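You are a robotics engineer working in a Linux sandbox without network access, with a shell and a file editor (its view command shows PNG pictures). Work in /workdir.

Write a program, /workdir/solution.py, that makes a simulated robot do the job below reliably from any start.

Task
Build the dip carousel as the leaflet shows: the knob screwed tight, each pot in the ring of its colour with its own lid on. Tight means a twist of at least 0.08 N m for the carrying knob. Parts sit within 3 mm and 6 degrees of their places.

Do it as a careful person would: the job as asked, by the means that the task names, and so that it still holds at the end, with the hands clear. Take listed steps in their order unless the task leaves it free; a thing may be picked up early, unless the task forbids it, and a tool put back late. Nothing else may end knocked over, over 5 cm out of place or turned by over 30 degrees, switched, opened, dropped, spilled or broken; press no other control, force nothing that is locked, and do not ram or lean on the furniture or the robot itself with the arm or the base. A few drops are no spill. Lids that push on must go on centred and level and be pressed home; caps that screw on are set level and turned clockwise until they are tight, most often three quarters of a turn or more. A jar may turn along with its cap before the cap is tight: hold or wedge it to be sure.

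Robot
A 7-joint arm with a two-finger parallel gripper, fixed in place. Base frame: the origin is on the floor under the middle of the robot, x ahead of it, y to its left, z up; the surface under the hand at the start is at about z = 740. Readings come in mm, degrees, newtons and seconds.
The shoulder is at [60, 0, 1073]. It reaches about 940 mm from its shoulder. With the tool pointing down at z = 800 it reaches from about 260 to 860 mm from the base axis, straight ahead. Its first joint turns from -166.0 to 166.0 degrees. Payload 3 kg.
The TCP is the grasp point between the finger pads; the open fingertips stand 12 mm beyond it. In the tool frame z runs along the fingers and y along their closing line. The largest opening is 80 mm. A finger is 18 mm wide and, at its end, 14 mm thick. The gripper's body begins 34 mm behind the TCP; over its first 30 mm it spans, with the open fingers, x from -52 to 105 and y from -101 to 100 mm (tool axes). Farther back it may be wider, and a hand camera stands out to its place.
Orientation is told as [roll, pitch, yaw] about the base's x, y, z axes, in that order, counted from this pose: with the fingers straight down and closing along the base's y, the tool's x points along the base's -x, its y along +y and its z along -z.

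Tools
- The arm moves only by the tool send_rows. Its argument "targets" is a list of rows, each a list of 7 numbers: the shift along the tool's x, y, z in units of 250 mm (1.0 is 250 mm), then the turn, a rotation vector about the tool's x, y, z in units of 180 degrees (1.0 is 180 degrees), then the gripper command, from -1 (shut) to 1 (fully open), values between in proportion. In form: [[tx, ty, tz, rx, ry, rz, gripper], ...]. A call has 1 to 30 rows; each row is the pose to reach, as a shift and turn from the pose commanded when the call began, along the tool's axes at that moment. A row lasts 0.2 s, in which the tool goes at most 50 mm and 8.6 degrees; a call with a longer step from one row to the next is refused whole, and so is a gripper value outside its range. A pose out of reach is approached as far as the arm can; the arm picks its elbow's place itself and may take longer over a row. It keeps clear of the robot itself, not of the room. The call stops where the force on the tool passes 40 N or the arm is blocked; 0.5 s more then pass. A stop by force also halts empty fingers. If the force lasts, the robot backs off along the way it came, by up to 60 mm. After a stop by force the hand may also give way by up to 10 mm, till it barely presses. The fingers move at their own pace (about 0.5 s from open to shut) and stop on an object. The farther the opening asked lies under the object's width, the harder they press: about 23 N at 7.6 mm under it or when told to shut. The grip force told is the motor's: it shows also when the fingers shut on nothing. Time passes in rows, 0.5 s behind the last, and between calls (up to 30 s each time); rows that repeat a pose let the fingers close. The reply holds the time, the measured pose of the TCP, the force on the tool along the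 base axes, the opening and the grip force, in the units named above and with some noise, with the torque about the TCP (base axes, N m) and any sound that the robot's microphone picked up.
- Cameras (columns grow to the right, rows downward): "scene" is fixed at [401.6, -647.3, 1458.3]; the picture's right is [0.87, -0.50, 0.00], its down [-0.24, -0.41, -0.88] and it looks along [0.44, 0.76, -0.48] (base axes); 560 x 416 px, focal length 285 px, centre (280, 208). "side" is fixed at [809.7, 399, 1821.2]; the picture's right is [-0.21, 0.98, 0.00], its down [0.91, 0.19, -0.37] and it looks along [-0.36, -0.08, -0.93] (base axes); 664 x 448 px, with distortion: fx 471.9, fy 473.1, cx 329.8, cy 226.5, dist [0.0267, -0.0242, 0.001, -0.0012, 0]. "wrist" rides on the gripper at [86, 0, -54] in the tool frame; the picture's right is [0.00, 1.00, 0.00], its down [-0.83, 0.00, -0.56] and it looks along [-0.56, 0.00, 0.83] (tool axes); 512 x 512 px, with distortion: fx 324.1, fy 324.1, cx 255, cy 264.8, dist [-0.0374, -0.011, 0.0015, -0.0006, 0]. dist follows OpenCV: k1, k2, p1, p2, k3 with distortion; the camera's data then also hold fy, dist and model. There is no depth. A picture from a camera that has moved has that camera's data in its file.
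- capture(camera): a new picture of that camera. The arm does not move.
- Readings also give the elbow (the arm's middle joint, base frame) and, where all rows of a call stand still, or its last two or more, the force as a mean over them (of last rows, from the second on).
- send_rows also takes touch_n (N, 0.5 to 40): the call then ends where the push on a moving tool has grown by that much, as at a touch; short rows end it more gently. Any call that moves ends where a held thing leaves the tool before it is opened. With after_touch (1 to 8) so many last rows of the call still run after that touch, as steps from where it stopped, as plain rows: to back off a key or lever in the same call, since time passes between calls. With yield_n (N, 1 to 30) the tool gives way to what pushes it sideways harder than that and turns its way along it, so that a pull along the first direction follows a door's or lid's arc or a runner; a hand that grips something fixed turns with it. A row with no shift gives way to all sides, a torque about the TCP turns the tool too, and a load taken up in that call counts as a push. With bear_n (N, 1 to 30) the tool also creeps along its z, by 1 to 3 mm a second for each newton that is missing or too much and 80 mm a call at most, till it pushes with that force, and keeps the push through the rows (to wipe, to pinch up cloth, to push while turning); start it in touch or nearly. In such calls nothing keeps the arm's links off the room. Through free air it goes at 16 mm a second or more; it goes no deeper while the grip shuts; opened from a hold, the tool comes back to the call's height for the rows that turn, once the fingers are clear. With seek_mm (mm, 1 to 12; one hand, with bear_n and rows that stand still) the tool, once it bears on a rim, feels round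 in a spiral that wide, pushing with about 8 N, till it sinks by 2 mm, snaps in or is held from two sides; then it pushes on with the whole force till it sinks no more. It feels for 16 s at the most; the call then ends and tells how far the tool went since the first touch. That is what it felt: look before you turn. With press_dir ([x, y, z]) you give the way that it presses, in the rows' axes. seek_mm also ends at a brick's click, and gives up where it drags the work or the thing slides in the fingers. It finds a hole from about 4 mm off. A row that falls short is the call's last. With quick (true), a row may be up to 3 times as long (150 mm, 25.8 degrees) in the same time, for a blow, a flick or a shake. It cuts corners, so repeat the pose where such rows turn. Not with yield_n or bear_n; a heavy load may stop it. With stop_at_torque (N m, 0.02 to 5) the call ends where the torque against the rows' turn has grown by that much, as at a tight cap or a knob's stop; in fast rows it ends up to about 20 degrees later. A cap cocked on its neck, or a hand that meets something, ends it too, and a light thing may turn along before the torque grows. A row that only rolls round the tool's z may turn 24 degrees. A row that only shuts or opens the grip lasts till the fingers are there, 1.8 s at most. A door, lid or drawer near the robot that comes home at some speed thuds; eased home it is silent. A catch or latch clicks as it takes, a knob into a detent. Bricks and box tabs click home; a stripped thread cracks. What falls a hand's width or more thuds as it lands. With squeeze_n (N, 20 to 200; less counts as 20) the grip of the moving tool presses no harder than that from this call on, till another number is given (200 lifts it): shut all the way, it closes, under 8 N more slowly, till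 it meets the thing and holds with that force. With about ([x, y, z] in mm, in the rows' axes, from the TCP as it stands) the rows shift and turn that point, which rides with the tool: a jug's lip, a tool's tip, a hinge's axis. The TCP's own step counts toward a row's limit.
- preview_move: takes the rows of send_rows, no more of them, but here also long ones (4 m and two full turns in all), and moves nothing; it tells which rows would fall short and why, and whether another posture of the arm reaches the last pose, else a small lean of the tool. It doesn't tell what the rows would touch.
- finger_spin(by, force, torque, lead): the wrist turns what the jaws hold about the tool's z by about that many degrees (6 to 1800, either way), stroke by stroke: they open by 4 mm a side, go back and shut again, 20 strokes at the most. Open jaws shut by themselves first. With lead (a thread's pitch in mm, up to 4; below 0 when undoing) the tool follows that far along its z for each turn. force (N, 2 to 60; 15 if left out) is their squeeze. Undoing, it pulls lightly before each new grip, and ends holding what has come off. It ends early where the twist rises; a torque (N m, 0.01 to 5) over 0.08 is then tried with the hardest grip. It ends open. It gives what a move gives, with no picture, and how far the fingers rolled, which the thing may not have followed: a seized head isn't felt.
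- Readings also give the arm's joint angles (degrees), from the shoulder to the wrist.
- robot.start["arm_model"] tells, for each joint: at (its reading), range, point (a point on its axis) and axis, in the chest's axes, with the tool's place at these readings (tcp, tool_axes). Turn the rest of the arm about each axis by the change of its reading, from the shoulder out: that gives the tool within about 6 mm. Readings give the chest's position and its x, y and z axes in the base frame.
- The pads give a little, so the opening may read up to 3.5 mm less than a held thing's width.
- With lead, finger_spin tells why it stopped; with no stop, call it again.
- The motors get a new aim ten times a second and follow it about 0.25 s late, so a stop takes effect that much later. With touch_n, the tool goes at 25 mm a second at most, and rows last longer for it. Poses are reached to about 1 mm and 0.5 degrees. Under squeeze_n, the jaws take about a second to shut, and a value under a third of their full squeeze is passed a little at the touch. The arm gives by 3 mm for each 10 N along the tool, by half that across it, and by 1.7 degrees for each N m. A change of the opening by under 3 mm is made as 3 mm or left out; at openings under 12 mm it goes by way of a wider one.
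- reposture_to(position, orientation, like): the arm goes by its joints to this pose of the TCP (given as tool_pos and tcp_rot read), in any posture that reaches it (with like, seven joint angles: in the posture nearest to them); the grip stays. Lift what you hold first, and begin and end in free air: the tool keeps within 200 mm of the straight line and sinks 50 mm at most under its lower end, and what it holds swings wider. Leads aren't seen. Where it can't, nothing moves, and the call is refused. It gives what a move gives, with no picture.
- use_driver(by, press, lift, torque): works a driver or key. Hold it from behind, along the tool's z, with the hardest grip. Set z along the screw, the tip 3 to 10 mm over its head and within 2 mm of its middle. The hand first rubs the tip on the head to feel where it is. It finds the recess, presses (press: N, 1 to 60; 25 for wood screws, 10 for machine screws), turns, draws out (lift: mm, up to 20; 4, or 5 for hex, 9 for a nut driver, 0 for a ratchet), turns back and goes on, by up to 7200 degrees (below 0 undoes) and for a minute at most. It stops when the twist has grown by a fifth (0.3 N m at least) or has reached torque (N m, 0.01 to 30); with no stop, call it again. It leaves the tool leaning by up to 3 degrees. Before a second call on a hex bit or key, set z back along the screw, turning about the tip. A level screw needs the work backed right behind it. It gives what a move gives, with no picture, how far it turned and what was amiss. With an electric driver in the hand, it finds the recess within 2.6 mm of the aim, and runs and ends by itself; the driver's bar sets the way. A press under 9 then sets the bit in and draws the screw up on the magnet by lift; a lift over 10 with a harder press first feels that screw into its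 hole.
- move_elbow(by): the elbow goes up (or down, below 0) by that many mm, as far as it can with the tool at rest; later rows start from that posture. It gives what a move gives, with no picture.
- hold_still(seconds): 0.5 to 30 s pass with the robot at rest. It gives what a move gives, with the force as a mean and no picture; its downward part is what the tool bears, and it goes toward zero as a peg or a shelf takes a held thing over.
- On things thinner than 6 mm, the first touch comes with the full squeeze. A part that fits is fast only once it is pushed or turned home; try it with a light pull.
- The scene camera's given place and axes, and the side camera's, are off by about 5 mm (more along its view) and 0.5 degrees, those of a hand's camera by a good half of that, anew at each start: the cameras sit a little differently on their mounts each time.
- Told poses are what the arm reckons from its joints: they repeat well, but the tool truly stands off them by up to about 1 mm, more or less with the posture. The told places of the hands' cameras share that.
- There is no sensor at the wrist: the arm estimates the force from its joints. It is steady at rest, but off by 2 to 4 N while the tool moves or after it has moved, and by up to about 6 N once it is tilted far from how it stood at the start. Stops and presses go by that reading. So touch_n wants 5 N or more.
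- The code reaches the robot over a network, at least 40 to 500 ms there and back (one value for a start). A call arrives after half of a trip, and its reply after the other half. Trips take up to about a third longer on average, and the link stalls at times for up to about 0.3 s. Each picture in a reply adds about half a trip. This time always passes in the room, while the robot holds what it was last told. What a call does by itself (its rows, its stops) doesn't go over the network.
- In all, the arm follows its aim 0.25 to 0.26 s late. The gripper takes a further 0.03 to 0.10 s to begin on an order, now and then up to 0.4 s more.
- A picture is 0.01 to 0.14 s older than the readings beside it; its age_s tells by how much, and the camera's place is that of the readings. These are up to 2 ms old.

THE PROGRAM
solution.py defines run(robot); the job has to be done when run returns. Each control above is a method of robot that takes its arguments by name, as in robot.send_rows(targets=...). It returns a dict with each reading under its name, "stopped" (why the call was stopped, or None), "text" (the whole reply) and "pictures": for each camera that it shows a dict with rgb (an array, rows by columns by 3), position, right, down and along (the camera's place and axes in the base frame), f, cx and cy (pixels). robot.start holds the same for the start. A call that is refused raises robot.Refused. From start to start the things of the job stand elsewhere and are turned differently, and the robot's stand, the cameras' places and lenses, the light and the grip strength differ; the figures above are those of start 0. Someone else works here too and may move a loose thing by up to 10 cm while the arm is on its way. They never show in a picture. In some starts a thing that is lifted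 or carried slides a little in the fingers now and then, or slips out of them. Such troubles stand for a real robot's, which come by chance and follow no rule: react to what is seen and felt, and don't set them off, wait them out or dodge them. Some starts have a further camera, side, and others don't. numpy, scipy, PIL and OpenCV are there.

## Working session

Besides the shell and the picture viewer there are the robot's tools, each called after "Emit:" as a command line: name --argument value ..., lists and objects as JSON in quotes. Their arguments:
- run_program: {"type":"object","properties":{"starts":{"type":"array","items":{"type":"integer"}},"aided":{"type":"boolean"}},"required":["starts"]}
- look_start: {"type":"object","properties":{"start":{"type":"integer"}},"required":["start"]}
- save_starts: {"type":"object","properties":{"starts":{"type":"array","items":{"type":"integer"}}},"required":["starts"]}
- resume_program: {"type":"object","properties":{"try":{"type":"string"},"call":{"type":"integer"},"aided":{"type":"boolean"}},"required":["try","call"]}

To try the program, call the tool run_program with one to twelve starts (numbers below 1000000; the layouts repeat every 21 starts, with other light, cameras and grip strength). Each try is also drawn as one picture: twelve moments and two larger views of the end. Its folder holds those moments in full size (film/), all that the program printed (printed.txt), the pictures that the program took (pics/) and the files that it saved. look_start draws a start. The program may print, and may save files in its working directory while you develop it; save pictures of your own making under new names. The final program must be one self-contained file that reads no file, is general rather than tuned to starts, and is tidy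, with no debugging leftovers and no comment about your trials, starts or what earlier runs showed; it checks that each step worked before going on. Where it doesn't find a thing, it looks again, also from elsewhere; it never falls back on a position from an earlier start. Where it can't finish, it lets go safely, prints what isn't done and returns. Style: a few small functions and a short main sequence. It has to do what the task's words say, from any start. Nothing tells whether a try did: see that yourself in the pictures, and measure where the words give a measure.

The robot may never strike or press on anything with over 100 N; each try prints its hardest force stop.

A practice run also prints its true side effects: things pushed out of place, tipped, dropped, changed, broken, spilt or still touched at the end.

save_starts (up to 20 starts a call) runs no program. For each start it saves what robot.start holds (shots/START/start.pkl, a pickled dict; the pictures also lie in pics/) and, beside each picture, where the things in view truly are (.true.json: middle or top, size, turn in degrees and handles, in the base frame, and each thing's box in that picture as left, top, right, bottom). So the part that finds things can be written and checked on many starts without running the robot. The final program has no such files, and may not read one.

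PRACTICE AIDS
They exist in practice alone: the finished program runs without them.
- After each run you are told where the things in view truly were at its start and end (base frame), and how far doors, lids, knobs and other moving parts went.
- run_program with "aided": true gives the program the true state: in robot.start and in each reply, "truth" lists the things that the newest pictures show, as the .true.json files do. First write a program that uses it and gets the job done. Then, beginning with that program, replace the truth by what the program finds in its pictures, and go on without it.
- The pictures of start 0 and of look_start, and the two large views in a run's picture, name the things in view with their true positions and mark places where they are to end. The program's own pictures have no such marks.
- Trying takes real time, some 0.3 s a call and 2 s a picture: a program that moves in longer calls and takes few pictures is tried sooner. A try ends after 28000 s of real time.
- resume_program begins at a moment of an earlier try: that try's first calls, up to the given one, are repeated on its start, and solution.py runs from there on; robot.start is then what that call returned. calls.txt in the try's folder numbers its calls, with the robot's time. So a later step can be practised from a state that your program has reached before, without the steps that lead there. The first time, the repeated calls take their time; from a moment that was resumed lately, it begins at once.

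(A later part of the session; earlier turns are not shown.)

```bash
cd /workdir && cat src/10_head.py src/20_arm.py src/30_parts.py
```

```text
"""Builds the dip carousel: bearing, turntable, spacer, dish and knob on the rod, then pots and lids.

Lengths are in mm and angles in degrees. Everything is found with the wrist camera, by fitting
the parts' outlines to the edges in its pictures.
"""
from contextlib import suppress
from dataclasses import dataclass, field, replace
from functools import lru_cache
from itertools import combinations_with_replacement, cycle, product

import cv2
import numpy as np
from scipy import ndimage
from scipy.optimize import linear_sum_assignment
from scipy.spatial.transform import Rotation

TABLE = 740.0
LOOKOUT = 1060.0   # the height from which the table is surveyed
UP = np.array([0.0, 0.0, 1.0])


class Setback(Exception):
    """A step did not work out; it may be tried again."""


def turn(axes, degrees):
    return Rotation.from_euler(axes, degrees, degrees=True).as_matrix()


def unit(v):
    return v / np.maximum(np.linalg.norm(v, axis=-1, keepdims=True), 1e-9)


def heading(degrees):
    return np.array([np.cos(np.radians(degrees)), np.sin(np.radians(degrees)), 0.0])


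def bearing_of(v):
    return np.degrees(np.arctan2(v[1], v[0]))


def wrap(degrees, middle=0.0):
    return (degrees - middle + 180) % 360 - 180 + middle


def at_height(point, z):
    return np.array([point[0], point[1], z], float)


def circle(radius, z=0.0):
    angle = np.radians(np.arange(0, 360, 5))
    return np.stack([radius * np.cos(angle), radius * np.sin(angle), 0 * angle + z], 1)


# ---------------------------------------------------------------- the arm

SHOULDER = np.array([60.0, 0.0, 1073.0])
UPPER_ARM, FOREARM, WRIST_BACK, WRIST_ASIDE = 326.6, 392.8, 207.0, 88.0
SHORTEST, LONGEST = 222.0, 714.0   # from the shoulder to the wrist
TOOL_DOWN = np.diag([-1.0, 1.0, -1.0])


def azimuth(point):
    return bearing_of(point - SHOULDER)


def radius_of(point):
    return np.linalg.norm((point - SHOULDER)[:2])


def polar(radius, angle, z):
    return at_height(SHOULDER + radius * heading(angle), z)


@lru_cache(maxsize=4096)
def tool_axes(yaw, tilt):
    return turn("yz", [tilt, yaw]) @ TOOL_DOWN


@dataclass(frozen=True)
class Pose:
    """A pose of the tool with level jaws; a positive tilt raises the camera's side."""
    pos: np.ndarray
    yaw: float
    tilt: float

    @property
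    def axes(self):
        return tool_axes(self.yaw, self.tilt)

    def at(self, z):
        return replace(self, pos=at_height(self.pos, z))

    def raised(self, dz):
        return self.at(self.pos[2] + dz)

    def holding(self, part):
        """The part in the frame of the tool in this pose."""
        return part.seen_from(self.pos, self.axes)

    def posture(self):
        """Estimate, with the elbow up: the wrist's centre, the forearm's direction, the stretch, joints 6 and 7."""
        along = self.axes[:, 2]
        hub = self.pos - WRIST_BACK * along
        forearm, spans = unit(hub - SHOULDER), []
        for _ in range(3):
            aside = -unit(forearm - (forearm @ along) * along)
            wrist = hub + WRIST_ASIDE * aside
            span = np.linalg.norm(wrist - SHOULDER)
            spans.append(span)
            bend = np.arccos(min((FOREARM**2 + span**2 - UPPER_ARM**2) / (2 * FOREARM * span), 1))
            pitch = np.arcsin((wrist[2] - SHOULDER[2]) / span) - bend - np.radians(12.1)
            forearm = np.cos(pitch) * heading(azimuth(wrist)) + np.sin(pitch) * UP
        joint6 = np.degrees(np.arccos(forearm @ along)) * np.sign(aside @ (SHOULDER - hub))
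        return wrist, forearm, spans[0], joint6, wrap(-bearing_of(aside @ self.axes), -45)

    def within_reach(self):
        """The pose, shifted towards or away from the shoulder as far as the arm's length demands."""
        pose, out = self, heading(azimuth(self.pos))
        while pose.posture()[2] > LONGEST:
            pose = replace(pose, pos=pose.pos - 2 * out)
        while pose.posture()[2] < SHORTEST:
            pose = replace(pose, pos=pose.pos + 2 * out)
        return pose

    def unwound(self):
        """The same pose, its yaw counted so that turning to it keeps joint 7 in its range."""
        return replace(self, yaw=wrap(self.yaw, azimuth(self.pos) - self.posture()[4]))


def sweep(start, goal, step=30.0):
    """Poses from start to goal, in an arc round the shoulder."""
    far = max(abs(wrap(goal.yaw - start.yaw)), abs(goal.tilt - start.tilt)) > 12 or \
        np.linalg.norm((goal.pos - start.pos)[:2]) > 50
    goal = goal.unwound() if far else replace(goal, yaw=wrap(goal.yaw, start.yaw))
    ends = np.array([[radius_of(p.pos), azimuth(p.pos), p.pos[2], p.yaw, p.tilt] for p in (start, goal)])
    change = ends[1] - ends[0]
    length = np.linalg.norm([change[0], np.radians(change[1]) * ends[:, 0].max(), change[2]])
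    count = int(max(length / step, np.hypot(*change[3:]) / 6)) + 1
    poses = [Pose(polar(*row[:3]), *row[3:]) for row in np.linspace(*ends, count + 1)[1:]]
    return [pose.within_reach() for pose in poses] if far or length > 60 else poses


class Arm:
    """Moves the tool through poses given in the base frame."""

    def __init__(self, robot):
        self.robot = robot
        self.opening = 80.0
        self.note(robot.start)

    def note(self, reply, aim=None):
        """Takes in a reply. The commanded pose is the last aim, drawn towards the measured pose."""
        self.reply = reply
        self.pos = np.array(reply["tool_pos"], float)
        self.axes = turn("xyz", reply["tcp_rot"]) @ TOOL_DOWN
        self.width = reply["width"]
        pos, self.aim_axes = self.pos, self.axes
        if aim is not None and not reply["stopped"]:
            miss = Rotation.from_matrix(aim.axes.T @ self.axes).as_rotvec()
            if np.linalg.norm(self.pos - aim.pos) < 2.5 and np.linalg.norm(miss) < 0.025:
                pos = aim.pos + 0.3 * (self.pos - aim.pos)
                self.aim_axes = aim.axes @ Rotation.from_rotvec(0.3 * miss).as_matrix()
        yaw = wrap(bearing_of(self.aim_axes[:, 1]) - 90, azimuth(pos) - reply["joint angles"][6])
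        self.pose = Pose(pos, yaw, np.degrees(np.arctan2(self.aim_axes[2, 0], -self.aim_axes[2, 2])))

    def follow(self, poses, **options):
        """Runs through the poses, one row each. Returns False where the arm was stopped or fell short."""
        for first in range(0, len(poses), 24):
            batch = poses[first:first + 24]
            rows = np.array([[*(self.aim_axes.T @ (pose.pos - self.pose.pos) / 250),
                              *(Rotation.from_matrix(self.aim_axes.T @ pose.axes).as_rotvec() / np.pi)] for pose in batch])
            pieces = int(max(np.linalg.norm(rows[0, :3]) / 0.18, np.linalg.norm(rows[0, 3:]) / 0.045)) + 1
            rows = np.r_[np.linspace(0 * rows[0], rows[0], pieces + 1)[1:-1], rows]
            targets = [[*row, self.opening / 40 - 1] for row in rows.tolist()]
            self.note(self.robot.send_rows(targets=targets, **options), batch[-1])
            skew = Rotation.from_matrix(self.axes.T @ batch[-1].axes).magnitude()
            if self.reply["stopped"] or np.linalg.norm(self.pos - batch[-1].pos) > 6 or skew > 0.05:
                return False
        return True

    def move(self, *goals, step=30.0):
        poses = [self.pose]
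        for goal in goals:
            poses += sweep(poses[-1], goal, step)
        if not self.follow(poses[1:] + poses[-1:]):
            raise Setback(f"the arm did not get to its pose ({self.reply['stopped'] or 'out of reach'})")

    def feel(self, goal, force, step=4.0, **options):
        """Moves slowly towards the goal. Returns True where the tool met something on the way."""
        return not self.follow(sweep(self.pose, goal, step), touch_n=force, **options)

    def jaws(self, opening):
        self.opening = float(np.clip(opening, 0, 80))
        self.follow([self.pose] * 2)

    def rise(self, z):
        if self.pos[2] < z - 2:
            self.move(self.pose.at(z))

    def unwind(self):
        """Brings the arm back to its usual posture, high above the table, where it has twisted itself."""
        joints = self.reply["joint angles"]
        if abs(joints[2]) > 45 or abs(joints[4]) > 100:
            with suppress(Setback):
                self.rise(LOOKOUT + 40)
            angle = azimuth(self.pos)
            dbg("unwind", joints, self.pos)  #dbg
            self.note(self.robot.reposture_to(position=polar(450, angle, LOOKOUT + 40).tolist(),
                                              orientation=[0, 0, wrap(angle + 45)],
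                                              like=[angle, -10, 0, 135, 0, 55, -45]))
            dbg("unwound", self.reply["joint angles"], self.pos)  #dbg


# ---------------------------------------------------------------- the parts


@dataclass(frozen=True)
class Shape:
    """A solid of revolution. Heights count from its underside, along its axis."""
    profile: tuple        # corners (radius, height) of its cross-section
    rims: tuple           # the corners that show as edges in a picture
    drums: tuple          # cylinders (radius, from, to) that enclose it
    stances: dict         # the leans in which it can rest, and for each the height at which the jaws take it
    steady: float = 8.0   # the largest lean from which it settles upright

    @property
    def radius(self):
        return max(r for r, _ in self.profile)

    @property
    def height(self):
        return max(z for _, z in self.profile)


SHAPES = {
    "foot": Shape(((0, 0), (80, 0), (80, 23), (77, 26), (4, 26), (4, 131), (2.8, 132), (0, 132)),
                  (1, 2, 3, 4, 5), ((80, 0, 26), (4, 26, 132)), {}),
    "bearing": Shape(((5, 0), (21.9, 0), (21.9, 14), (5, 14)),
                     (0, 1, 2, 3), ((22, 0, 14),), {0: 14, 90: 7}, 45),
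    "turntable": Shape(((5, 0), (103.7, 0), (103.7, 9), (14.9, 9), (14.9, 26), (5, 26)),
                       (1, 2, 3, 4, 5), ((104, 0, 9), (15, 9, 26)), {0: 23}),
    "ring": Shape(((26.5, 0), (30.3, 0), (30.3, 8), (26.5, 8)),
                  (0, 1, 2, 3), ((30.5, 0, 8),), {0: 14}),
    "spacer": Shape(((5, 0), (12.9, 0), (12.9, 50), (5, 50)),
                    (0, 1, 2, 3), ((13, 0, 50),), {0: 42, 90: 38}),
    "dish": Shape(((5, 0), (29.9, 0), (32.9, 14), (29.8, 14), (27, 4.6), (5, 4.6)),
                  (0, 1, 2, 3, 4, 5), ((33, 0, 14),), {0: 14, 180: 7}, 98),
    "knob": Shape(((4.8, 0), (10.8, 0), (10.8, 13.2), (16, 20.9), (16, 34.1), (11.1, 39.1), (0, 39.1), (0, 16),
                   (4.8, 16)), (0, 1, 2, 3, 4, 5), ((11, 0, 13), (16, 13, 39)), {0: 29, 90: 29, 180: 25}),
    "pot": Shape(((0, 0), (24, 0), (24, 44), (21.6, 44), (21.6, 3), (0, 3)),
                 (1, 2, 3), ((24, 0, 44),), {0: 40, 90: 32, 180: 8}, 15),
    "lid": Shape(((0, 0), (20, 0), (20, 6), (25, 6), (25, 9.2), (7, 14.7), (7, 26.8), (5, 29.4), (0, 29.4)),
                 (1, 3, 4, 5, 7), ((25, 0, 13.5), (7, 13.5, 29.4)), {0: 28, 136: 7.5}, 65),
}
COLOURS = ("red", "yellow", "green", "blue", "purple")
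HUES = {"red": 0, "brown": 19, "yellow": 50, "green": 135, "blue": 219, "purple": 264}
FINISHES = {"turntable": ("yellow",), "knob": ("brown",), "pot": COLOURS, "lid": COLOURS}   # the others are grey
RING_CIRCLE = 70.0
STACK = ("bearing", "turntable", "spacer", "dish", "knob")
ORDER = (*STACK, *(f"{colour} {kind}" for kind in ("pot", "lid") for colour in COLOURS))
SEAT_HEIGHTS = {"bearing": 26, "turntable": 40, "spacer": 66, "dish": 116, "knob": 129, "pot": 49.5, "lid": 87.5}
STANCES = [(kind, 0) for kind in SEAT_HEIGHTS] + [("knob", 90)]   # how the parts lie ready for use
ROD_TOP = TABLE + 132
MOUTHS = {"pot": TABLE + 57, "lid": TABLE + 93}   # where these enter their seats; all others enter at the rod's top
TIGHT_KNOB, PITCH = TABLE + 122, 1.25


@dataclass
class Part:
    kind: str
    pos: np.ndarray                                          # the middle of its underside
    frame: np.ndarray = field(default_factory=np.eye(3).copy)
    colour: str = ""
    rings: tuple = ()                                        # a turntable's rings, in its own frame
    support: float = 0.0                                     # the share of its outline that the pictures show
    evidence: float = 0.0                                    # how much more of it they show than chance would

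    @property
    def name(self):
        return f"{self.colour} {self.kind}".strip()

    @property
    def shape(self):
        return SHAPES[self.kind]

    @property
    def merit(self):
        return self.support * self.evidence

    @property
    def axis(self):
        return self.frame[:, 2]

    @property
    def centre(self):
        return self.pos + self.axis * self.shape.height / 2

    @property
    def lean(self):
        return np.degrees(np.arccos(np.clip(self.axis[2], -1, 1)))

    @property
    def stance(self):
        return min(self.shape.stances, key=lambda lean: abs(lean - self.lean))

    @property
    def bottom(self):
        level = np.linalg.norm(self.axis[:2])
        return self.pos[2] + min(z * self.axis[2] - r * level for r, z in self.shape.profile)

    def carried(self, pos, axes):
        """The part in the base frame, where it is given in a frame at pos with these axes."""
        return replace(self, pos=pos + axes @ self.pos, frame=axes @ self.frame)

    def seen_from(self, pos, axes):
        """The part in a frame at pos with these axes."""
        return replace(self, pos=(self.pos - pos) @ axes, frame=axes.T @ self.frame)

    def turned(self, rotation, centre):
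        """The part, turned by a rotation vector and with its middle at centre."""
        frame = Rotation.from_rotvec(rotation).as_matrix() @ self.frame
        return replace(self, pos=centre - frame[:, 2] * self.shape.height / 2, frame=frame)

    def resting(self, spot, level):
        """The part, turned as it is, over that spot on a level surface."""
        return replace(self, pos=self.pos + at_height(spot - self.centre, level - self.bottom))

    def settled(self):
        """The part in the stance that it takes when it is let go; None where that is left to chance."""
        lean = 0 if self.lean <= self.shape.steady else self.stance
        if abs(self.lean - lean) > (10 if lean else self.shape.steady):
            return None
        return replace(self, frame=turn("yz", [lean, bearing_of(self.axis)]), rings=()).resting(self.centre, TABLE)

    def overlaps(self, other):
        apart = np.abs(self.centre - other.centre)
        return (np.linalg.norm(apart[:2]) < 0.8 * (self.shape.radius + other.shape.radius)
                and self.columns()[0, 3] < other.columns()[0, 4] - 2)

    def columns(self):
        """Upright cylinders (x, y, radius, bottom, top) that enclose the part."""
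        level, rise = np.linalg.norm(self.axis[:2]), abs(self.axis[2])
        rows = []
        for radius, low, high in self.shape.drums:
            half = (high - low) / 2
            x, y, z = self.pos + self.axis * (low + half)
            wide = min(np.hypot(radius, half), radius + half * level)
            tall = half * rise + radius * level
            rows.append((x, y, wide, z - tall, z + tall))
        if self.kind == "turntable":
            rows.append((*self.pos[:2], RING_CIRCLE + 30.5, self.pos[2], self.pos[2] + 17))
        return np.array(rows)


def part_named(name):
    colour, _, kind = name.rpartition(" ")
    return Part(kind, np.zeros(3), colour=colour)


def columns_of(parts):
    return np.concatenate([part.columns() for part in parts] + [np.zeros((0, 5))])


def in_solid(profile, radius, z):
    inside = np.zeros(radius.shape, bool)
    for (r0, z0), (r1, z1) in zip(profile, profile[1:] + profile[:1]):
        if z0 != z1:
            inside ^= ((z0 > z) != (z1 > z)) & (radius < r0 + (z - z0) * (r1 - r0) / (z1 - z0))
    return inside


def outline(part, eye):
    """Points and tangents of the part's rims and flanks, as far as they can be seen from the eye."""
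    profile, frame = part.shape.profile, part.frame
    eye = (eye - part.pos) @ frame
    points, tangents = [], []
    for radius, z in (profile[i] for i in part.shape.rims):
        angle = np.linspace(0, 2 * np.pi, int(np.clip(2.5 * radius, 14, 90)), endpoint=False)
        points.append(np.stack([radius * np.cos(angle), radius * np.sin(angle), 0 * angle + z], 1))
        tangents.append(np.stack([-np.sin(angle), np.cos(angle), 0 * angle], 1))
    for (r0, z0), (r1, z1) in zip(profile, profile[1:]):
        if z1 - z0 < 4:
            continue
        cosine = (r0 + (r1 - r0) / (z1 - z0) * (eye[2] - z0)) / max(np.linalg.norm(eye[:2]), 1e-6)
        for side in (-1, 1) if abs(cosine) < 0.8 else ():
            out = heading(bearing_of(eye) + side * np.degrees(np.arccos(cosine)))
            count = int((z1 - z0) / 3)
            edge = out * (r1 - r0) + UP * (z1 - z0)
            points.append(out * r0 + UP * z0 + (np.arange(count)[:, None] + 0.5) / count * edge)
            tangents.append(np.tile(unit(edge), (count, 1)))
    points, tangents = np.concatenate(points), np.concatenate(tangents)
    rays = points[:, None] + unit(eye - points)[:, None] * np.geomspace(0.8, 100, 24)[:, None]
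    seen = ~in_solid(profile, np.hypot(rays[..., 0], rays[..., 1]) + 0.1, rays[..., 2]).any(1)
    pieces = [(points[seen], tangents[seen])] + [outline(ring, eye) for ring in part.rings]
    points, tangents = map(np.concatenate, zip(*pieces))
    return points @ frame.T + part.pos, tangents @ frame.T


def hidden(points, eye, columns):
    """Which points have one of the upright cylinders between them and the eye."""
    rise = np.maximum(eye[2] - points[:, 2:], 1e-6)
    first = np.clip((columns[:, 3] - points[:, 2:]) / rise, 0, 1)
    last = np.clip((columns[:, 4] - 1 - points[:, 2:]) / rise, 0, 1)
    way = (eye - points)[:, None, :2]
    gap = columns[:, :2] - points[:, None, :2]
    nearest = np.clip((gap * way).sum(2) / np.maximum((way * way).sum(2), 1e-6), first, last)
    return ((np.linalg.norm(gap - nearest[..., None] * way, axis=2) < columns[:, 2]) & (last > first)).any(1)
```

```bash
cd /workdir && cat src/40_vision.py src/50_room.py
```

```text
# ---------------------------------------------------------------- seeing

NO_COLUMNS = np.zeros((0, 5))
CLEAR = 0.3     # the least support with which a part counts as seen
CHANCE = 0.22   # the support that a misplaced outline may gather
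GREY = 0.23     # the strongest tint that the light gives to something grey


class Camera:
    """The wrist camera: its told place on the tool, and what is learnt about it from the foot."""

    def __init__(self, picture, arm):
        self.place = (np.array(picture["position"]) - arm.pos) @ arm.axes
        axes = np.stack([picture["right"], picture["down"], picture["along"]], 1)
        self.axes = Rotation.from_matrix(arm.axes.T @ axes).as_matrix()
        self.mount = np.zeros(6)   # shift and turn against its told place
        self.white = np.zeros(3)   # the marble's colour, as logarithms


def finger_boxes(opening):
    """The fingers as boxes (low corner, high corner) in the tool frame."""
    half = opening / 2
    right = [((-9.5, half, -9), (9.5, half + 14.5, 12)),
             ((-10.5, half + 8, -19), (10.5, half + 21, -9)),
             ((-11, half + 10, -35), (11, half + 27, -19))]
    return right + [((a[0], -b[1], a[2]), (b[0], -a[1], b[2])) for a, b in right]


def box_points(low, high, spacing=np.inf):
    """A lattice of points on the faces of a box, corners included."""
    ticks = [np.linspace(a, b, int((b - a) / spacing) + 2) for a, b in zip(low, high)]
    points = np.stack(np.meshgrid(*ticks), -1).reshape(-1, 3)
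    return points[(np.isclose(points, low) | np.isclose(points, high)).any(1)]


class View:
    """One wrist picture without distortion."""

    def __init__(self, picture, arm, camera):
        self.camera = camera
        self.told_eye, self.told_axes = arm.pos + arm.axes @ camera.place, arm.axes @ camera.axes
        self.lens = np.array([[picture["f"], 0, picture["cx"]],
                              [0, picture.get("fy", picture["f"]), picture["cy"]], [0, 0, 1]])
        rgb = np.asarray(picture["rgb"], np.float32)
        size = rgb.shape[1::-1]
        maps = cv2.initUndistortRectifyMap(self.lens, np.array(picture.get("dist", [0.0] * 5), float), None,
                                           self.lens, size, cv2.CV_32FC1)
        straight = cv2.remap(rgb, *maps, cv2.INTER_CUBIC, borderMode=cv2.BORDER_REPLICATE)
        self.rgb = cv2.GaussianBlur(np.clip(straight, 0, 255), (0, 0), 0.7)
        self.grain = float(np.median(np.linalg.norm(self.rgb[:, 2:] - self.rgb[:, :-2], axis=2)))
        self.valid = np.zeros(rgb.shape[:2], np.uint8)
        self.valid[3:-3, 3:-3] = 1
        margin = 1.0 if camera.mount.any() else 4.0
        for low, high in finger_boxes(arm.width):
            corners = box_points(np.subtract(low, margin), np.add(high, margin))
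            self.paint(self.valid, corners @ arm.axes.T + arm.pos, 0)

    @property
    def eye(self):
        return self.told_eye + self.told_axes @ self.camera.mount[:3]

    @property
    def axes(self):
        return self.told_axes @ cv2.Rodrigues(self.camera.mount[3:])[0]

    def project(self, points):
        rays = (points - self.eye) @ self.axes @ self.lens.T
        return rays[..., :2] / np.maximum(rays[..., 2:], 1e-3)

    def paint(self, image, points, value):
        """Fills the convex hull of the points' pictures."""
        if ((points - self.eye) @ self.axes[:, 2]).min() > 5:
            cv2.fillConvexPoly(image, cv2.convexHull(np.round(self.project(points)).astype(np.int32)), value)

    def shows(self, pixels):
        column, row = np.clip(np.round(pixels), 0, np.array(self.valid.shape[::-1]) - 1).astype(int).T
        return self.valid[row, column] > 0

    def frames(self, part):
        """Whether some of the part may be in the picture."""
        ray = (part.centre - self.eye) @ self.axes
        return ray[2] > 0 and np.abs(ray[:2]).max() < 0.8 * ray[2] + 1.3 * part.shape.radius

    def sample(self, pixels):
        pixels = pixels.astype(np.float32)
        return cv2.remap(self.rgb, pixels[..., 0], pixels[..., 1], cv2.INTER_LINEAR)

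    def onto(self, image, grid, z):
        """The image as it lies on the level plane at height z."""
        plane = np.array([[grid.cell, 0, grid.corner[0]], [0, grid.cell, grid.corner[1]], [0, 0, z]], float)
        plane[:, 2] -= self.eye
        mapping = self.lens @ self.axes.T @ plane
        flat = cv2.warpPerspective(image, mapping, grid.size, flags=cv2.INTER_LINEAR | cv2.WARP_INVERSE_MAP)
        depth = mapping[2, 0] * np.arange(grid.size[0]) + mapping[2, 1] * np.arange(grid.size[1])[:, None]
        flat[depth + mapping[2, 2] < 1] = 0
        return flat

    def edges(self, part, reach, blockers):
        """For each point of the outline: its normal in the picture, the way to the edge there, and its clarity."""
        points, tangents = outline(part, self.eye)
        pixels = self.project(points)
        keep = self.shows(pixels) & ~hidden(points, self.eye, blockers)
        if keep.sum() < 8:
            return None
        points, pixels = points[keep], pixels[keep]
        along = unit(self.project(points + 0.1 * tangents[keep]) - pixels)
        normals = along[:, ::-1] * [1, -1]
        steps = np.arange(-reach - 1.5, reach + 1.6, 0.5)
        across = pixels[:, None] + normals[:, None] * steps[:, None]
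        ahead, behind = self.sample(across + along[:, None]), self.sample(across - along[:, None])
        values = (ahead + behind + self.sample(across)) / 3
        slope = np.linalg.norm(values[:, 4:] - values[:, :-4], axis=2)
        skew = np.linalg.norm(ahead - behind, axis=2)[:, 2:-2]
        floor = 1.5 * self.grain + 0.06 * values.mean((1, 2))[:, None]
        clarity = slope**2 / (slope**2 + 4 * skew**2 + floor**2)
        peaks = (slope[:, 1:-1] >= slope[:, 2:]) & (slope[:, 1:-1] > slope[:, :-2])
        merit = peaks * clarity[:, 1:-1] * np.exp(-(steps[3:-3] / reach)**2)
        rows, best = np.arange(len(points)), merit.argmax(1)
        left, middle, right = (slope[rows, best + i] for i in range(3))
        offsets = steps[3:-3][best] + 0.25 * np.clip((left - right) / np.minimum(left - 2 * middle + right, -1e-6), -1, 1)
        return points, normals, offsets, clarity[rows, best + 1] * peaks[rows, best]


@dataclass
class Grid:
    """A raster over the table; columns run along x and rows along y."""
    corner: np.ndarray
    size: tuple
    cell: float

    @staticmethod
    def around(centre, half, cell):
        count = int(2 * half / cell) + 1
        return Grid(np.array(centre[:2]) - half, (count, count), cell)

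    def point(self, column, row, z):
        return at_height(self.corner + self.cell * np.array([column, row]), z)


def fit(views, part, freedom, reaches=(5, 3, 2), blockers=NO_COLUMNS, frame=np.eye(3), calibrate=False):
    """The part moved so that its outline meets the pictures' edges.

    freedom: how far it is expected to be off, in shifts along and turns about the axes of `frame`.
    With calibrate, the camera's mount is corrected too.
    """
    views = [view for view in views if view.frames(part)]
    spread = np.array([*freedom[:3], *np.radians(freedom[3:]), *np.multiply([4, 4, 4, 0.01, 0.01, 0.01], calibrate)])
    moved = np.zeros(12)
    for reach in reaches:
        rows, offsets, weights = [], [], []
        for view in views:
            found = view.edges(part, reach, blockers)
            if found is None:
                continue
            points, normals, offset, clarity = found
            local = (points - view.eye) @ view.axes
            slope = np.c_[normals, -(normals * local[:, :2]).sum(1) / local[:, 2]] * view.lens[0, 0] / local[:, 2:]
            pull = slope @ view.axes.T
            rows.append(np.c_[pull @ frame, np.cross(points - part.centre, pull) @ frame,
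                              -slope, -np.cross(local, slope)])
            offsets.append(offset)
            weights.append(clarity**2)
        if not rows:
            break
        rows, offsets, weights = np.concatenate(rows) * spread, np.concatenate(offsets), np.concatenate(weights)
        step = np.zeros(12)
        for scale in (reach, reach / 2, reach / 4, reach / 4):
            weight = 0.3 * weights / (1 + ((offsets - rows @ step) / scale)**2)**2
            step = np.linalg.solve((rows.T * weight) @ rows + np.eye(12), rows.T @ (weight * offsets) - moved)
        moved += step
        step = step * spread
        part = part.turned(frame @ step[3:6], part.centre + frame @ step[:3])
        views[0].camera.mount += step[6:]
    return rated(views, part, blockers)


def rated(views, part, blockers=NO_COLUMNS):
    """The part with the support and the evidence that the pictures' edges give it."""
    found = [edges for edges in (view.edges(part, 1.5, blockers) for view in views) if edges is not None]
    hits = np.concatenate([[]] + [clarity * np.exp(-(offsets / 1.5)**2) for _, _, offsets, clarity in found])
    return replace(part, support=hits.sum() / (len(hits) + 10), evidence=(hits - CHANCE).sum())


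def colours_at(views, points, blockers=NO_COLUMNS):
    """The logarithms of the colours in which the views show the points."""
    colours = [np.zeros((0, 3))]
    for view in views:
        pixels = view.project(points)
        keep = view.shows(pixels) & ~hidden(points, view.eye, blockers)
        if keep.any():
            colours.append(np.log(view.sample(pixels[None, keep])[0] + 8))
    return np.concatenate(colours)


def chroma(colours):
    """Colours without their brightness: the direction is the hue, the length its strength."""
    return colours @ np.array([[1, 0], [-0.5, 0.866], [-0.5, -0.866]], np.float32)


def tint_of(views, part, blockers=NO_COLUMNS):
    profile = np.array(part.shape.profile, float)
    middles = [(r, z) for r, z in (profile + np.roll(profile, -1, 0)) / 2 if r > part.shape.radius / 2]
    points = np.concatenate([circle(r, z)[::3] for r, z in middles]) @ part.frame.T + part.pos
    colours = colours_at(views, points, blockers)
    return np.median(chroma(colours - views[0].camera.white), 0) if len(colours) else np.zeros(2)


def painted(views, part, blockers=NO_COLUMNS):
    """The part under the name that its colour gives it; None where no such part has that colour."""
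    if part.kind == "foot":
        return part
    finishes, tint = FINISHES.get(part.kind), tint_of(views, part, blockers)
    if finishes is None:
        return part if np.linalg.norm(tint) < GREY else None
    colour = min(HUES if part.kind == "knob" else COLOURS, key=lambda name: abs(wrap(HUES[name] - bearing_of(tint))))
    if np.linalg.norm(tint) < 0.15 or colour not in finishes:
        return None
    return replace(part, colour=colour if finishes is COLOURS else "")


def edge_field(views, grid, z):
    """On the plane at height z: the doubled direction of the edges, weighted by how well the views agree."""
    total, count = np.zeros((*grid.size[::-1], 2), np.float32), np.full(grid.size[::-1], 0.3, np.float32)
    for view in views:
        valid = cv2.erode(view.onto(view.valid, grid, z), np.ones((3, 3), np.uint8))
        x, y, wide, tall = cv2.boundingRect(valid)
        if not wide:
            continue
        window = Grid(grid.corner + grid.cell * np.array([x, y]), (wide, tall), grid.cell)
        blur = 0.4 * grid.cell * view.lens[0, 0] / max(view.eye[2] - z, 60)
        flat = view.onto(np.log(cv2.GaussianBlur(view.rgb, (0, 0), blur) + 20), window, z)
        dx, dy = (cv2.Sobel(flat, -1, *order, scale=0.25) for order in ((1, 0), (0, 1)))
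        xx, yy, xy = (np.einsum("ijk,ijk->ij", a, b) for a, b in ((dx, dx), (dy, dy), (dx, dy)))
        crop = np.s_[y:y + tall, x:x + wide]
        total[crop] += np.stack([xx - yy, 2 * xy], -1) * (valid[crop] / (xx + yy + 0.01))[..., None]
        count[crop] += valid[crop]
    return total / count[..., None]


def contours(part):
    """The part's edges as seen from above, as closed polygons, each at about one height."""
    rims = [part.shape.profile[i] for i in part.shape.rims]
    if abs(part.axis[2]) > 0.5:
        low = min(z * part.axis[2] for _, z in rims)
        return [circle(r, z) @ part.frame.T + part.pos for r, z in rims if r > 10 or z * part.axis[2] > low]
    across = unit(np.cross(UP, part.axis))
    return [part.pos + np.array([z * part.axis + side * r * across for side in (1, -1) for r, z in rims[::side]])]


def resemblance(edges, polygon, cell):
    """For each cell of an edge field: how well the polygon, put there, lies along the edges."""
    half = int(np.abs(polygon[:, :2]).max() / cell) + 2
    kernel = np.zeros((2 * half + 1, 2 * half + 1, 2), np.float32)
    for start, end in zip(polygon, np.roll(polygon, -1, 0)):
        side = np.linalg.norm(end - start)
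        cells = np.round(np.linspace(start, end, int(side) + 1, endpoint=False) / cell + half).astype(int)
        np.add.at(kernel, (cells[:, 1], cells[:, 0]), -heading(2 * bearing_of(end - start))[:2] * side / len(cells))
    kernel /= np.linalg.norm(kernel, axis=2).sum()
    return sum(cv2.filter2D(np.ascontiguousarray(edges[..., i]), -1, kernel[..., i]) for i in (0, 1))


def matches(views, grid, model, fields):
    """Scores and copies of the model at the places where its contours meet the edges."""
    model, scores = replace(model, pos=model.pos - at_height(model.centre, 0)), []
    for polygon in contours(model):
        z = 2 * round(polygon[:, 2].mean() / 2)
        if z not in fields:
            fields[z] = edge_field(views, grid, z)
        scores.append(resemblance(fields[z], polygon, grid.cell))
    score = np.mean(scores, 0)
    rows, columns = np.nonzero((score == cv2.dilate(score, np.ones((7, 7), np.uint8))) & (score > 0.15))
    return [(score[row, column], replace(model, pos=model.pos + grid.point(column, row, 0)))
            for row, column in zip(rows, columns)]


def likeliest(scored, count):
    return [part for _, part in sorted(scored, key=lambda pair: -pair[0])[:count]]


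def clearest(parts):
    return max(parts, key=lambda part: part.support)


def refind(views, part, span, freedom, blockers=NO_COLUMNS):
    """The part, looked for within span of its last place."""
    grid = Grid.around(part.centre, span + part.shape.radius + 8, 1.5)
    near = [(score, guess) for score, guess in matches(views, grid, part, {})
            if np.linalg.norm(guess.centre - part.centre) < span]
    return clearest(fit(views, guess, freedom, (6, 4, 3, 2), blockers) for guess in [part] + likeliest(near, 3))


def proposals(views, grid, kind, lean, level, fields, count):
    """The likeliest places of a part of that kind, lying with that lean on that level."""
    models = [Part(kind, np.zeros(3), turn("yz", [lean, angle])).resting(np.zeros(3), level)
              for angle in (range(0, 360, 20) if lean % 180 else [0])]
    return likeliest([pair for model in models for pair in matches(views, grid, model, fields)], count)


def best_attested(parts):
    return sorted((part for part in parts if part.support > CLEAR), key=lambda part: -part.merit)


def stands_free(views, part, blockers):
    """Whether the bare table shows round the part."""
    colours = colours_at(views, circle(part.shape.radius + 14)[::4] + at_height(part.centre, TABLE), blockers)
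    return len(colours) > 0 and np.median(np.linalg.norm(chroma(colours - views[0].camera.white), axis=1)) < GREY


def candidates(views, grid, stances, blockers):
    """What may be parts on the table in the given stances (kind, lean), the best attested first."""
    fields = {}
    guesses = [painted(views, guess, blockers) for kind, lean in stances
               for guess in proposals(views, grid, kind, lean, TABLE, fields, 24)]
    return best_attested(fit(views, guess, (5, 5, 0, 0, 0, 15), blockers=blockers) for guess in guesses if guess)


def tumbled(views, grid, name, blockers):
    """What may be the named part in any stance and on top of anything, the best attested first."""
    model, fields = part_named(name), {}
    guesses = [painted(views, guess, blockers) for level in TABLE + np.arange(0, 130, 12)
               for lean in model.shape.stances for guess in proposals(views, grid, model.kind, lean, level, fields, 8)]
    found = [fit(views, guess, (5, 5, 6, 15, 15, 15), (7, 5, 4), blockers)
             for guess in guesses if guess and guess.name == name]
    return best_attested(fit(views, part, (3, 3, 3, 10, 10, 10), (4, 3, 2, 2), blockers)
                         for part in sorted(found, key=lambda part: -part.evidence)[:20])


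def find_rings(views, turntable, blockers):
    """The turntable's five rings by colour."""
    def rings(angle):
        places = [RING_CIRCLE * heading(angle + 72 * i) + 9 * UP for i in range(5)]
        return [Part("ring", place).carried(turntable.pos, turntable.frame) for place in places]

    angle = max(np.arange(0, 72, 1.2), key=lambda a: sum(rated(views, ring, blockers).support for ring in rings(a)))
    found = [fit(views, ring, (1.5, 1.5, 1.5, 0, 0, 0), (3, 2), blockers) for ring in rings(angle)]
    angles = [wrap(bearing_of((ring.pos - turntable.pos) @ turntable.frame) - 72 * i, angle) for i, ring in enumerate(found)]
    angle = np.average(angles, weights=[ring.support**2 + 1e-6 for ring in found])
    hues = np.array([bearing_of(tint_of(views, ring, blockers)) for ring in found])
    _, order = linear_sum_assignment(np.abs(wrap(np.array([HUES[c] for c in COLOURS])[:, None] - hues)))
    return {colour: replace(rings(angle)[i], support=found[i].support) for colour, i in zip(COLOURS, order)}


# ---------------------------------------------------------------- room to move


def large_patches(mask, width, area):
    labels, _ = ndimage.label(ndimage.binary_opening(mask, np.ones((width, width))))
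    return (np.bincount(labels.ravel())[labels] > area) & (labels > 0)


def bare(view, table_colour):
    """Where a view shows nothing but the table."""
    shade = np.log(cv2.GaussianBlur(view.rgb, (0, 0), 1.2) + 8) - table_colour
    bright = shade.mean(2)
    plain = ((np.linalg.norm(chroma(shade), axis=2) < 0.045) & (bright > -0.7) & (bright < 0.5)
             & (np.hypot(*np.gradient(bright)) < 0.03) & (view.valid > 0))
    return 255 * ndimage.binary_dilation(large_patches(plain, 5, 2500)).astype(np.uint8)


class Clutter:
    """What stands on the table besides the parts: the space that no view shows to be empty."""

    def __init__(self, views, parts, foot):
        self.grid = grid = Grid.around(foot.pos, 760, 8.0)
        table_colour = np.median(colours_at(views, np.r_[circle(110), circle(135)] + foot.pos), 0)
        levels = np.arange(TABLE, LOOKOUT - 50, grid.cell)
        empty = np.zeros((len(levels), *grid.size), bool)
        for view in views:
            mask = bare(view, table_colour)
            empty |= np.array([view.onto(mask, grid, z) > 200 for z in levels])
        heights = ndimage.grey_opening(np.cumprod(~empty, 0).sum(0), 2) * self.past_edge(empty[0])
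        places = grid.corner + grid.cell * np.indices(grid.size).T
        for x, y, radius, _, top in columns_of(parts):
            gap = np.linalg.norm(places - [x, y], axis=2) - radius
            heights[(gap < 12) | ((gap < 60) & (TABLE + grid.cell * heights < top + 12))] = 0
        self.heights = heights
        solid = np.arange(len(levels) + 14)[:, None, None] < heights
        self.distances = ndimage.distance_transform_edt(~solid) - ndimage.distance_transform_edt(solid)

    def past_edge(self, table):
        """The cells that lie beyond the table's near edge, as seen from the robot."""
        table = ndimage.binary_erosion(large_patches(table, 4, 2500))
        robot = ((SHOULDER[:2] - self.grid.corner) / self.grid.cell)[::-1]
        return np.any([ndimage.affine_transform(table, [share, share], robot * (1 - share), order=0)
                       for share in np.linspace(0.3, 1, 50)], 0)

    def clearance(self, points):
        cells = np.moveaxis(points - self.grid.point(0, 0, TABLE), -1, 0)[::-1] / self.grid.cell
        return self.grid.cell * ndimage.map_coordinates(self.distances, cells, order=1, mode="nearest")
```

```bash
cd /workdir && cat src/55_plan.py
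```

```text
BODY_BOXES = [((-20, -101, -60), (20, 101, -34)), ((-31, -101, -105), (31, 101, -60)),
              ((-52, -16, -82), (-28, 16, -45)), ((-45, -45, -160), (45, 45, -105)),
              ((-92, -32, -160), (-45, 32, -105))]
CAMERA_OUTLINE = [(30, -85), (76, -62), (96, -47), (110, -67), (90, -83), (30, -100)]
BODY = np.concatenate([box_points(low, high, 12) for low, high in BODY_BOXES] +
                      [np.linspace((a[0], y, a[1]), (b[0], y, b[1]), 6) for y in (-13, 0, 13)
                       for a, b in zip(CAMERA_OUTLINE, CAMERA_OUTLINE[1:])])
BALL = unit(box_points((-1, -1, -1), (1, 1, 1), 0.9))
SLACK = 7.0   # between an open finger and the part
FIRST_TURN = 60   # by which the knob is turned onto the thread before it is let go
YAWS = range(0, 360, 10)
TILTS = range(-55, 65, 5)


@lru_cache(maxsize=64)
def finger_points(opening):
    return np.concatenate([box_points(low, high, 7) for low, high in finger_boxes(opening)])


def endwise(load):
    """Whether a part, given in the tool's frame, has its ends towards the fingers."""
    return abs(load.axis[1]) > 0.7


def girth(load):
    """How far apart the fingers are when they hold the part."""
    drums, height = load.shape.drums, -load.pos @ load.axis
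    return load.shape.height if endwise(load) else 2 * (drums[-1] if height > drums[-1][1] else drums[0])[0]


def opening_for(load):
    return min(girth(load) + 2 * SLACK, 80.0)


def distance(aside, above):
    """The distance from a cylinder, given the distances from its side and from its end."""
    return np.where((aside > 0) & (above > 0), np.hypot(aside, above), np.maximum(aside, above))


def gaps(points, columns):
    """For each column, its distance from the nearest of the points."""
    aside = np.linalg.norm(points[:, None, :2] - columns[:, :2], axis=2) - columns[:, 2]
    return distance(aside, points[:, 2:] - columns[:, 4]).min(0)


def body_gap(pose, load):
    """How far the gripper's body keeps from the table and from the part that it holds."""
    x, y, z = ((BODY - load.pos) @ load.frame).T
    own = [distance(np.hypot(x, y) - r, np.maximum(z - high, low - z)).min() for r, low, high in load.shape.drums]
    return min((BODY @ pose.axes[2]).min() + pose.pos[2] - TABLE, *own)


def tilt_cost(tilt):
    return 0.5 * min(abs(tilt), 10) + 0.003 * tilt**2 if abs(tilt) < 66 else np.inf


@dataclass
class Room:
    """Rates poses of the hand among the clutter and the parts' columns. It shuns poses in which a step failed."""
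    clutter: Clutter
    columns: np.ndarray
    snags: list

    def snags_near(self, pose):
        return sum(np.linalg.norm((snag.pos - pose.pos)[:2]) < 50 and pose.pos[2] < snag.pos[2] + 30
                   and abs(wrap(snag.yaw - pose.yaw)) < 35 for snag in self.snags)

    def margins(self, pose, opening, load=None):
        """How far the hand, with its wrist and its load, keeps from each part and from the clutter."""
        wrist, forearm, *_ = pose.posture()
        points = [np.r_[BODY, finger_points(opening), 60 * BALL - WRIST_BACK * UP] @ pose.axes.T + pose.pos,
                  wrist + 65 * BALL, wrist - 100 * forearm + 60 * BALL]
        if load is not None:
            for x, y, radius, bottom, _ in load.carried(pose.pos, pose.axes).columns():
                points += [circle(share * radius, bottom)[::3] + [x, y, 0] for share in (1, 0.7, 0.35)]
        points = np.concatenate(points)
        near = np.linalg.norm(self.columns[:, :2] - pose.pos[:2], axis=1) < 260 + self.columns[:, 2]
        return gaps(points, self.columns[near]), self.clutter.clearance(points).min()

    def cost(self, pose, part):
        """How awkward it is to hold the part, where it is, in that pose; infinite where that can't be done."""
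        load = pose.holding(part)
        own = body_gap(pose, load)
        cost = tilt_cost(pose.tilt) + max(8 - own, 0)**2 / 4 + 15 * self.snags_near(pose)
        for _, _, stretch, joint6, joint7 in (pose.posture(), pose.raised(70).posture()):
            if own < 3 or not (SHORTEST < stretch < LONGEST and 5 < joint6 < 165 and abs(joint7 + 45) < 152):
                return np.inf
            cost += max(stretch - LONGEST + 12, 0) / 4 + max(20 - joint6, 0) / 4 + abs(joint7 + 45) / 150
        parts, clutter = self.margins(pose, opening_for(load))
        if (parts < 1).any() or clutter < -30:
            return np.inf
        return cost + (np.maximum(14 - parts, 0)**2).sum() / 10 + max(20 - clutter, 0)**2 / 25

    def spot_cost(self, spot, radius):
        """How cramped or far off a place on the table is for a part of that radius."""
        free = min(*(np.linalg.norm(self.columns[:, :2] - spot[:2], axis=1) - self.columns[:, 2]),
                   self.clutter.clearance(at_height(spot, TABLE)[None])[0]) - radius
        return max(90 - free, 0)**2 / 150 + 100 * max(8 - free, 0) + abs(radius_of(spot) - 580) / 40

    def route(self, start, goal, opening, load=None):
        """Waypoints to the goal, in an arc or round a corner. A load is carried no higher than it has to be."""
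        inner, outer = sorted((start, goal), key=lambda pose: radius_of(pose.pos))
        corner = replace(outer, pos=polar(radius_of(inner.pos), azimuth(outer.pos), outer.pos[2])).unwound()
        levels = np.arange(min(start.pos[2], goal.pos[2]), LOOKOUT + 70, 15)
        ways = []
        for poses in ([start, *sweep(start, goal)], [start, *sweep(start, corner), *sweep(corner, goal)]):
            needed = [next((z for z in levels if self.free(pose.at(z).within_reach(), opening, load, (start, goal))),
                           levels[-1]) for pose in poses]
            needed[0], needed[-1] = max(needed[0], start.pos[2]), max(needed[-1], goal.pos[2])
            needed = ndimage.maximum_filter1d(needed, 2 * len(poses) if load is None else 3, mode="nearest")
            heights = np.minimum(np.maximum.accumulate(needed), np.maximum.accumulate(needed[::-1])[::-1])
            ways.append([pose.at(z).within_reach() for pose, z in zip(poses, heights)])
        return min(ways, key=lambda way: max(pose.pos[2] for pose in way) + len(way)) + [goal]

    def free(self, pose, opening, load=None, ends=()):
        parts, clutter = self.margins(pose, opening, load)
        least = min([15] + [self.margins(end, opening)[1] - 3 for end in ends
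                            if np.linalg.norm((end.pos - pose.pos)[:2]) < 60])
        return clutter > least and (parts > 10).all() and not self.snags_near(pose)

    def grasp(self, part, yaw, tilt):
        """The cost and the pose of a grasp; where the part lies among others, the fingers stay a little higher."""
        pose = grasp_pose(part, yaw, tilt)
        lifts = (0, 4, 8) if part.bottom > TABLE + 5 else (0,)
        return cheapest((self.cost(pose.raised(lift), part) + 5 * lift, pose.raised(lift)) for lift in lifts)


def cheapest(options):
    return min(options, key=lambda option: option[0])


def tip_depth(tilt):
    """How far the fingertips reach below the grasp point."""
    return 12 * np.cos(np.radians(tilt)) + 9.5 * abs(np.sin(np.radians(tilt)))


def upright_tilt(load):
    """The tilt of the tool that brings a part, given in the tool's frame, upright."""
    return np.degrees(np.arctan2(load.axis[0], -load.axis[2]))


def grasp_pose(part, yaw, tilt):
    """The pose that takes the part, with the fingertips clear of what lies under them."""
    load, (base, *others) = Pose(part.pos, yaw, tilt).holding(part), part.shape.drums
    height = part.shape.height / 2 if endwise(load) else part.shape.stances[part.stance]
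    if part.stance == 0 and others and base[0] > others[0][0]:
        height = max(height, base[2] + tip_depth(upright_tilt(load)) + 2)
    pos = part.pos + part.axis * height
    return Pose(at_height(pos, max(pos[2], max(part.bottom, TABLE) + tip_depth(tilt) + 2)), yaw, tilt)


def best_grasp(room, part, onward):
    """The cost and the pose of the best grasp; onward(load) is the cost of what follows it."""
    if 8 < part.lean < 172:
        choices = bearing_of(part.axis) + np.arange(0, 360, 90 if abs(part.lean - 90) < 10 else 180)[:, None]
    else:
        choices = [YAWS]
    best = np.inf, None
    for tilt, yaws in product(sorted(TILTS, key=abs), choices):
        if tilt_cost(tilt) < best[0]:
            cost, pose = cheapest(room.grasp(part, yaw, tilt) for yaw in yaws)
            if cost < best[0]:
                best = cheapest([best, (cost + onward(pose.holding(part)), pose)])
    return best


def seating_pose(load, place, yaw):
    """The pose that brings the load upright to that place."""
    pose = Pose(place, yaw, upright_tilt(load))
    return replace(pose, pos=place - pose.axes @ load.pos)


def release_height(seat, load):
    """Where the load is let go: on its seat, or as far down the rod as the palm allows."""
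    return max(seat.pos[2], ROD_TOP - 29 + load.pos @ load.axis) if seat.kind in STACK else seat.pos[2]


def best_seating(room, load, seat):
    """The cost and the yaw of the best way to bring the load to its seat. The knob needs room to be turned."""
    if endwise(load):
        return np.inf, None
    seat = replace(seat, pos=at_height(seat.pos, release_height(seat, load)))
    costs = np.array([room.cost(seating_pose(load, seat.pos, yaw), seat) for yaw in YAWS])
    if seat.kind == "knob":
        costs = np.max([np.roll(costs, step) for step in range(FIRST_TURN // YAWS.step + 1)], 0)
    return costs.min(), YAWS[costs.argmin()]


def on_table(load, spot, yaw, tilt):
    """The pose that brings the load onto that spot of the table, and the part as it then lies."""
    axes = tool_axes(yaw, tilt)
    part = load.carried(np.zeros(3), axes).resting(spot, TABLE)
    return Pose(part.pos - axes @ load.pos, yaw, tilt), part


def parking_tilts(load):
    """Costs and tilts for putting the load on the table, the best first: it should end in a handy stance."""
    exact = [wrap(upright_tilt(load) + side * lean) for lean in load.shape.stances for side in (1, -1)]
    options = [(np.inf, 0)]
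    for tilt in {*TILTS, *exact}:
        pose, part = on_table(load, SHOULDER, 0, tilt)
        if body_gap(pose, load) > 5 and pose.pos[2] - tip_depth(tilt) > TABLE:
            rest = part.settled()
            cost = 300 if rest is None else abs(part.lean - rest.lean) + rest.lean * ((rest.kind, rest.stance) not in STANCES)
            options.append((cost + tilt_cost(tilt), tilt))
    return sorted(options)


def best_parking(room, load, spots):
    """The pose that puts the load on one of the spots so that it is easy to take again, and the part as it then lies."""
    best = np.inf, None, None
    spots = sorted(((room.spot_cost(spot, load.shape.radius), spot) for spot in spots), key=lambda pair: pair[0])[:10]
    for (stance_cost, tilt), (spot_cost, spot), yaw in product(parking_tilts(load), spots, YAWS[::2]):
        cost = stance_cost + spot_cost
        if cost < best[0]:
            pose, part = on_table(load, spot, yaw, tilt)
            cost += room.cost(pose, part) - tilt_cost(tilt)
            if cost < best[0] and part.shape.steady < part.lean < 170:
                cost += min(60, *(room.grasp(part, bearing_of(part.axis), steep)[0] for steep in (35, 45)))
            best = cheapest([best, (cost, pose, part)])
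    return best[1:]
```

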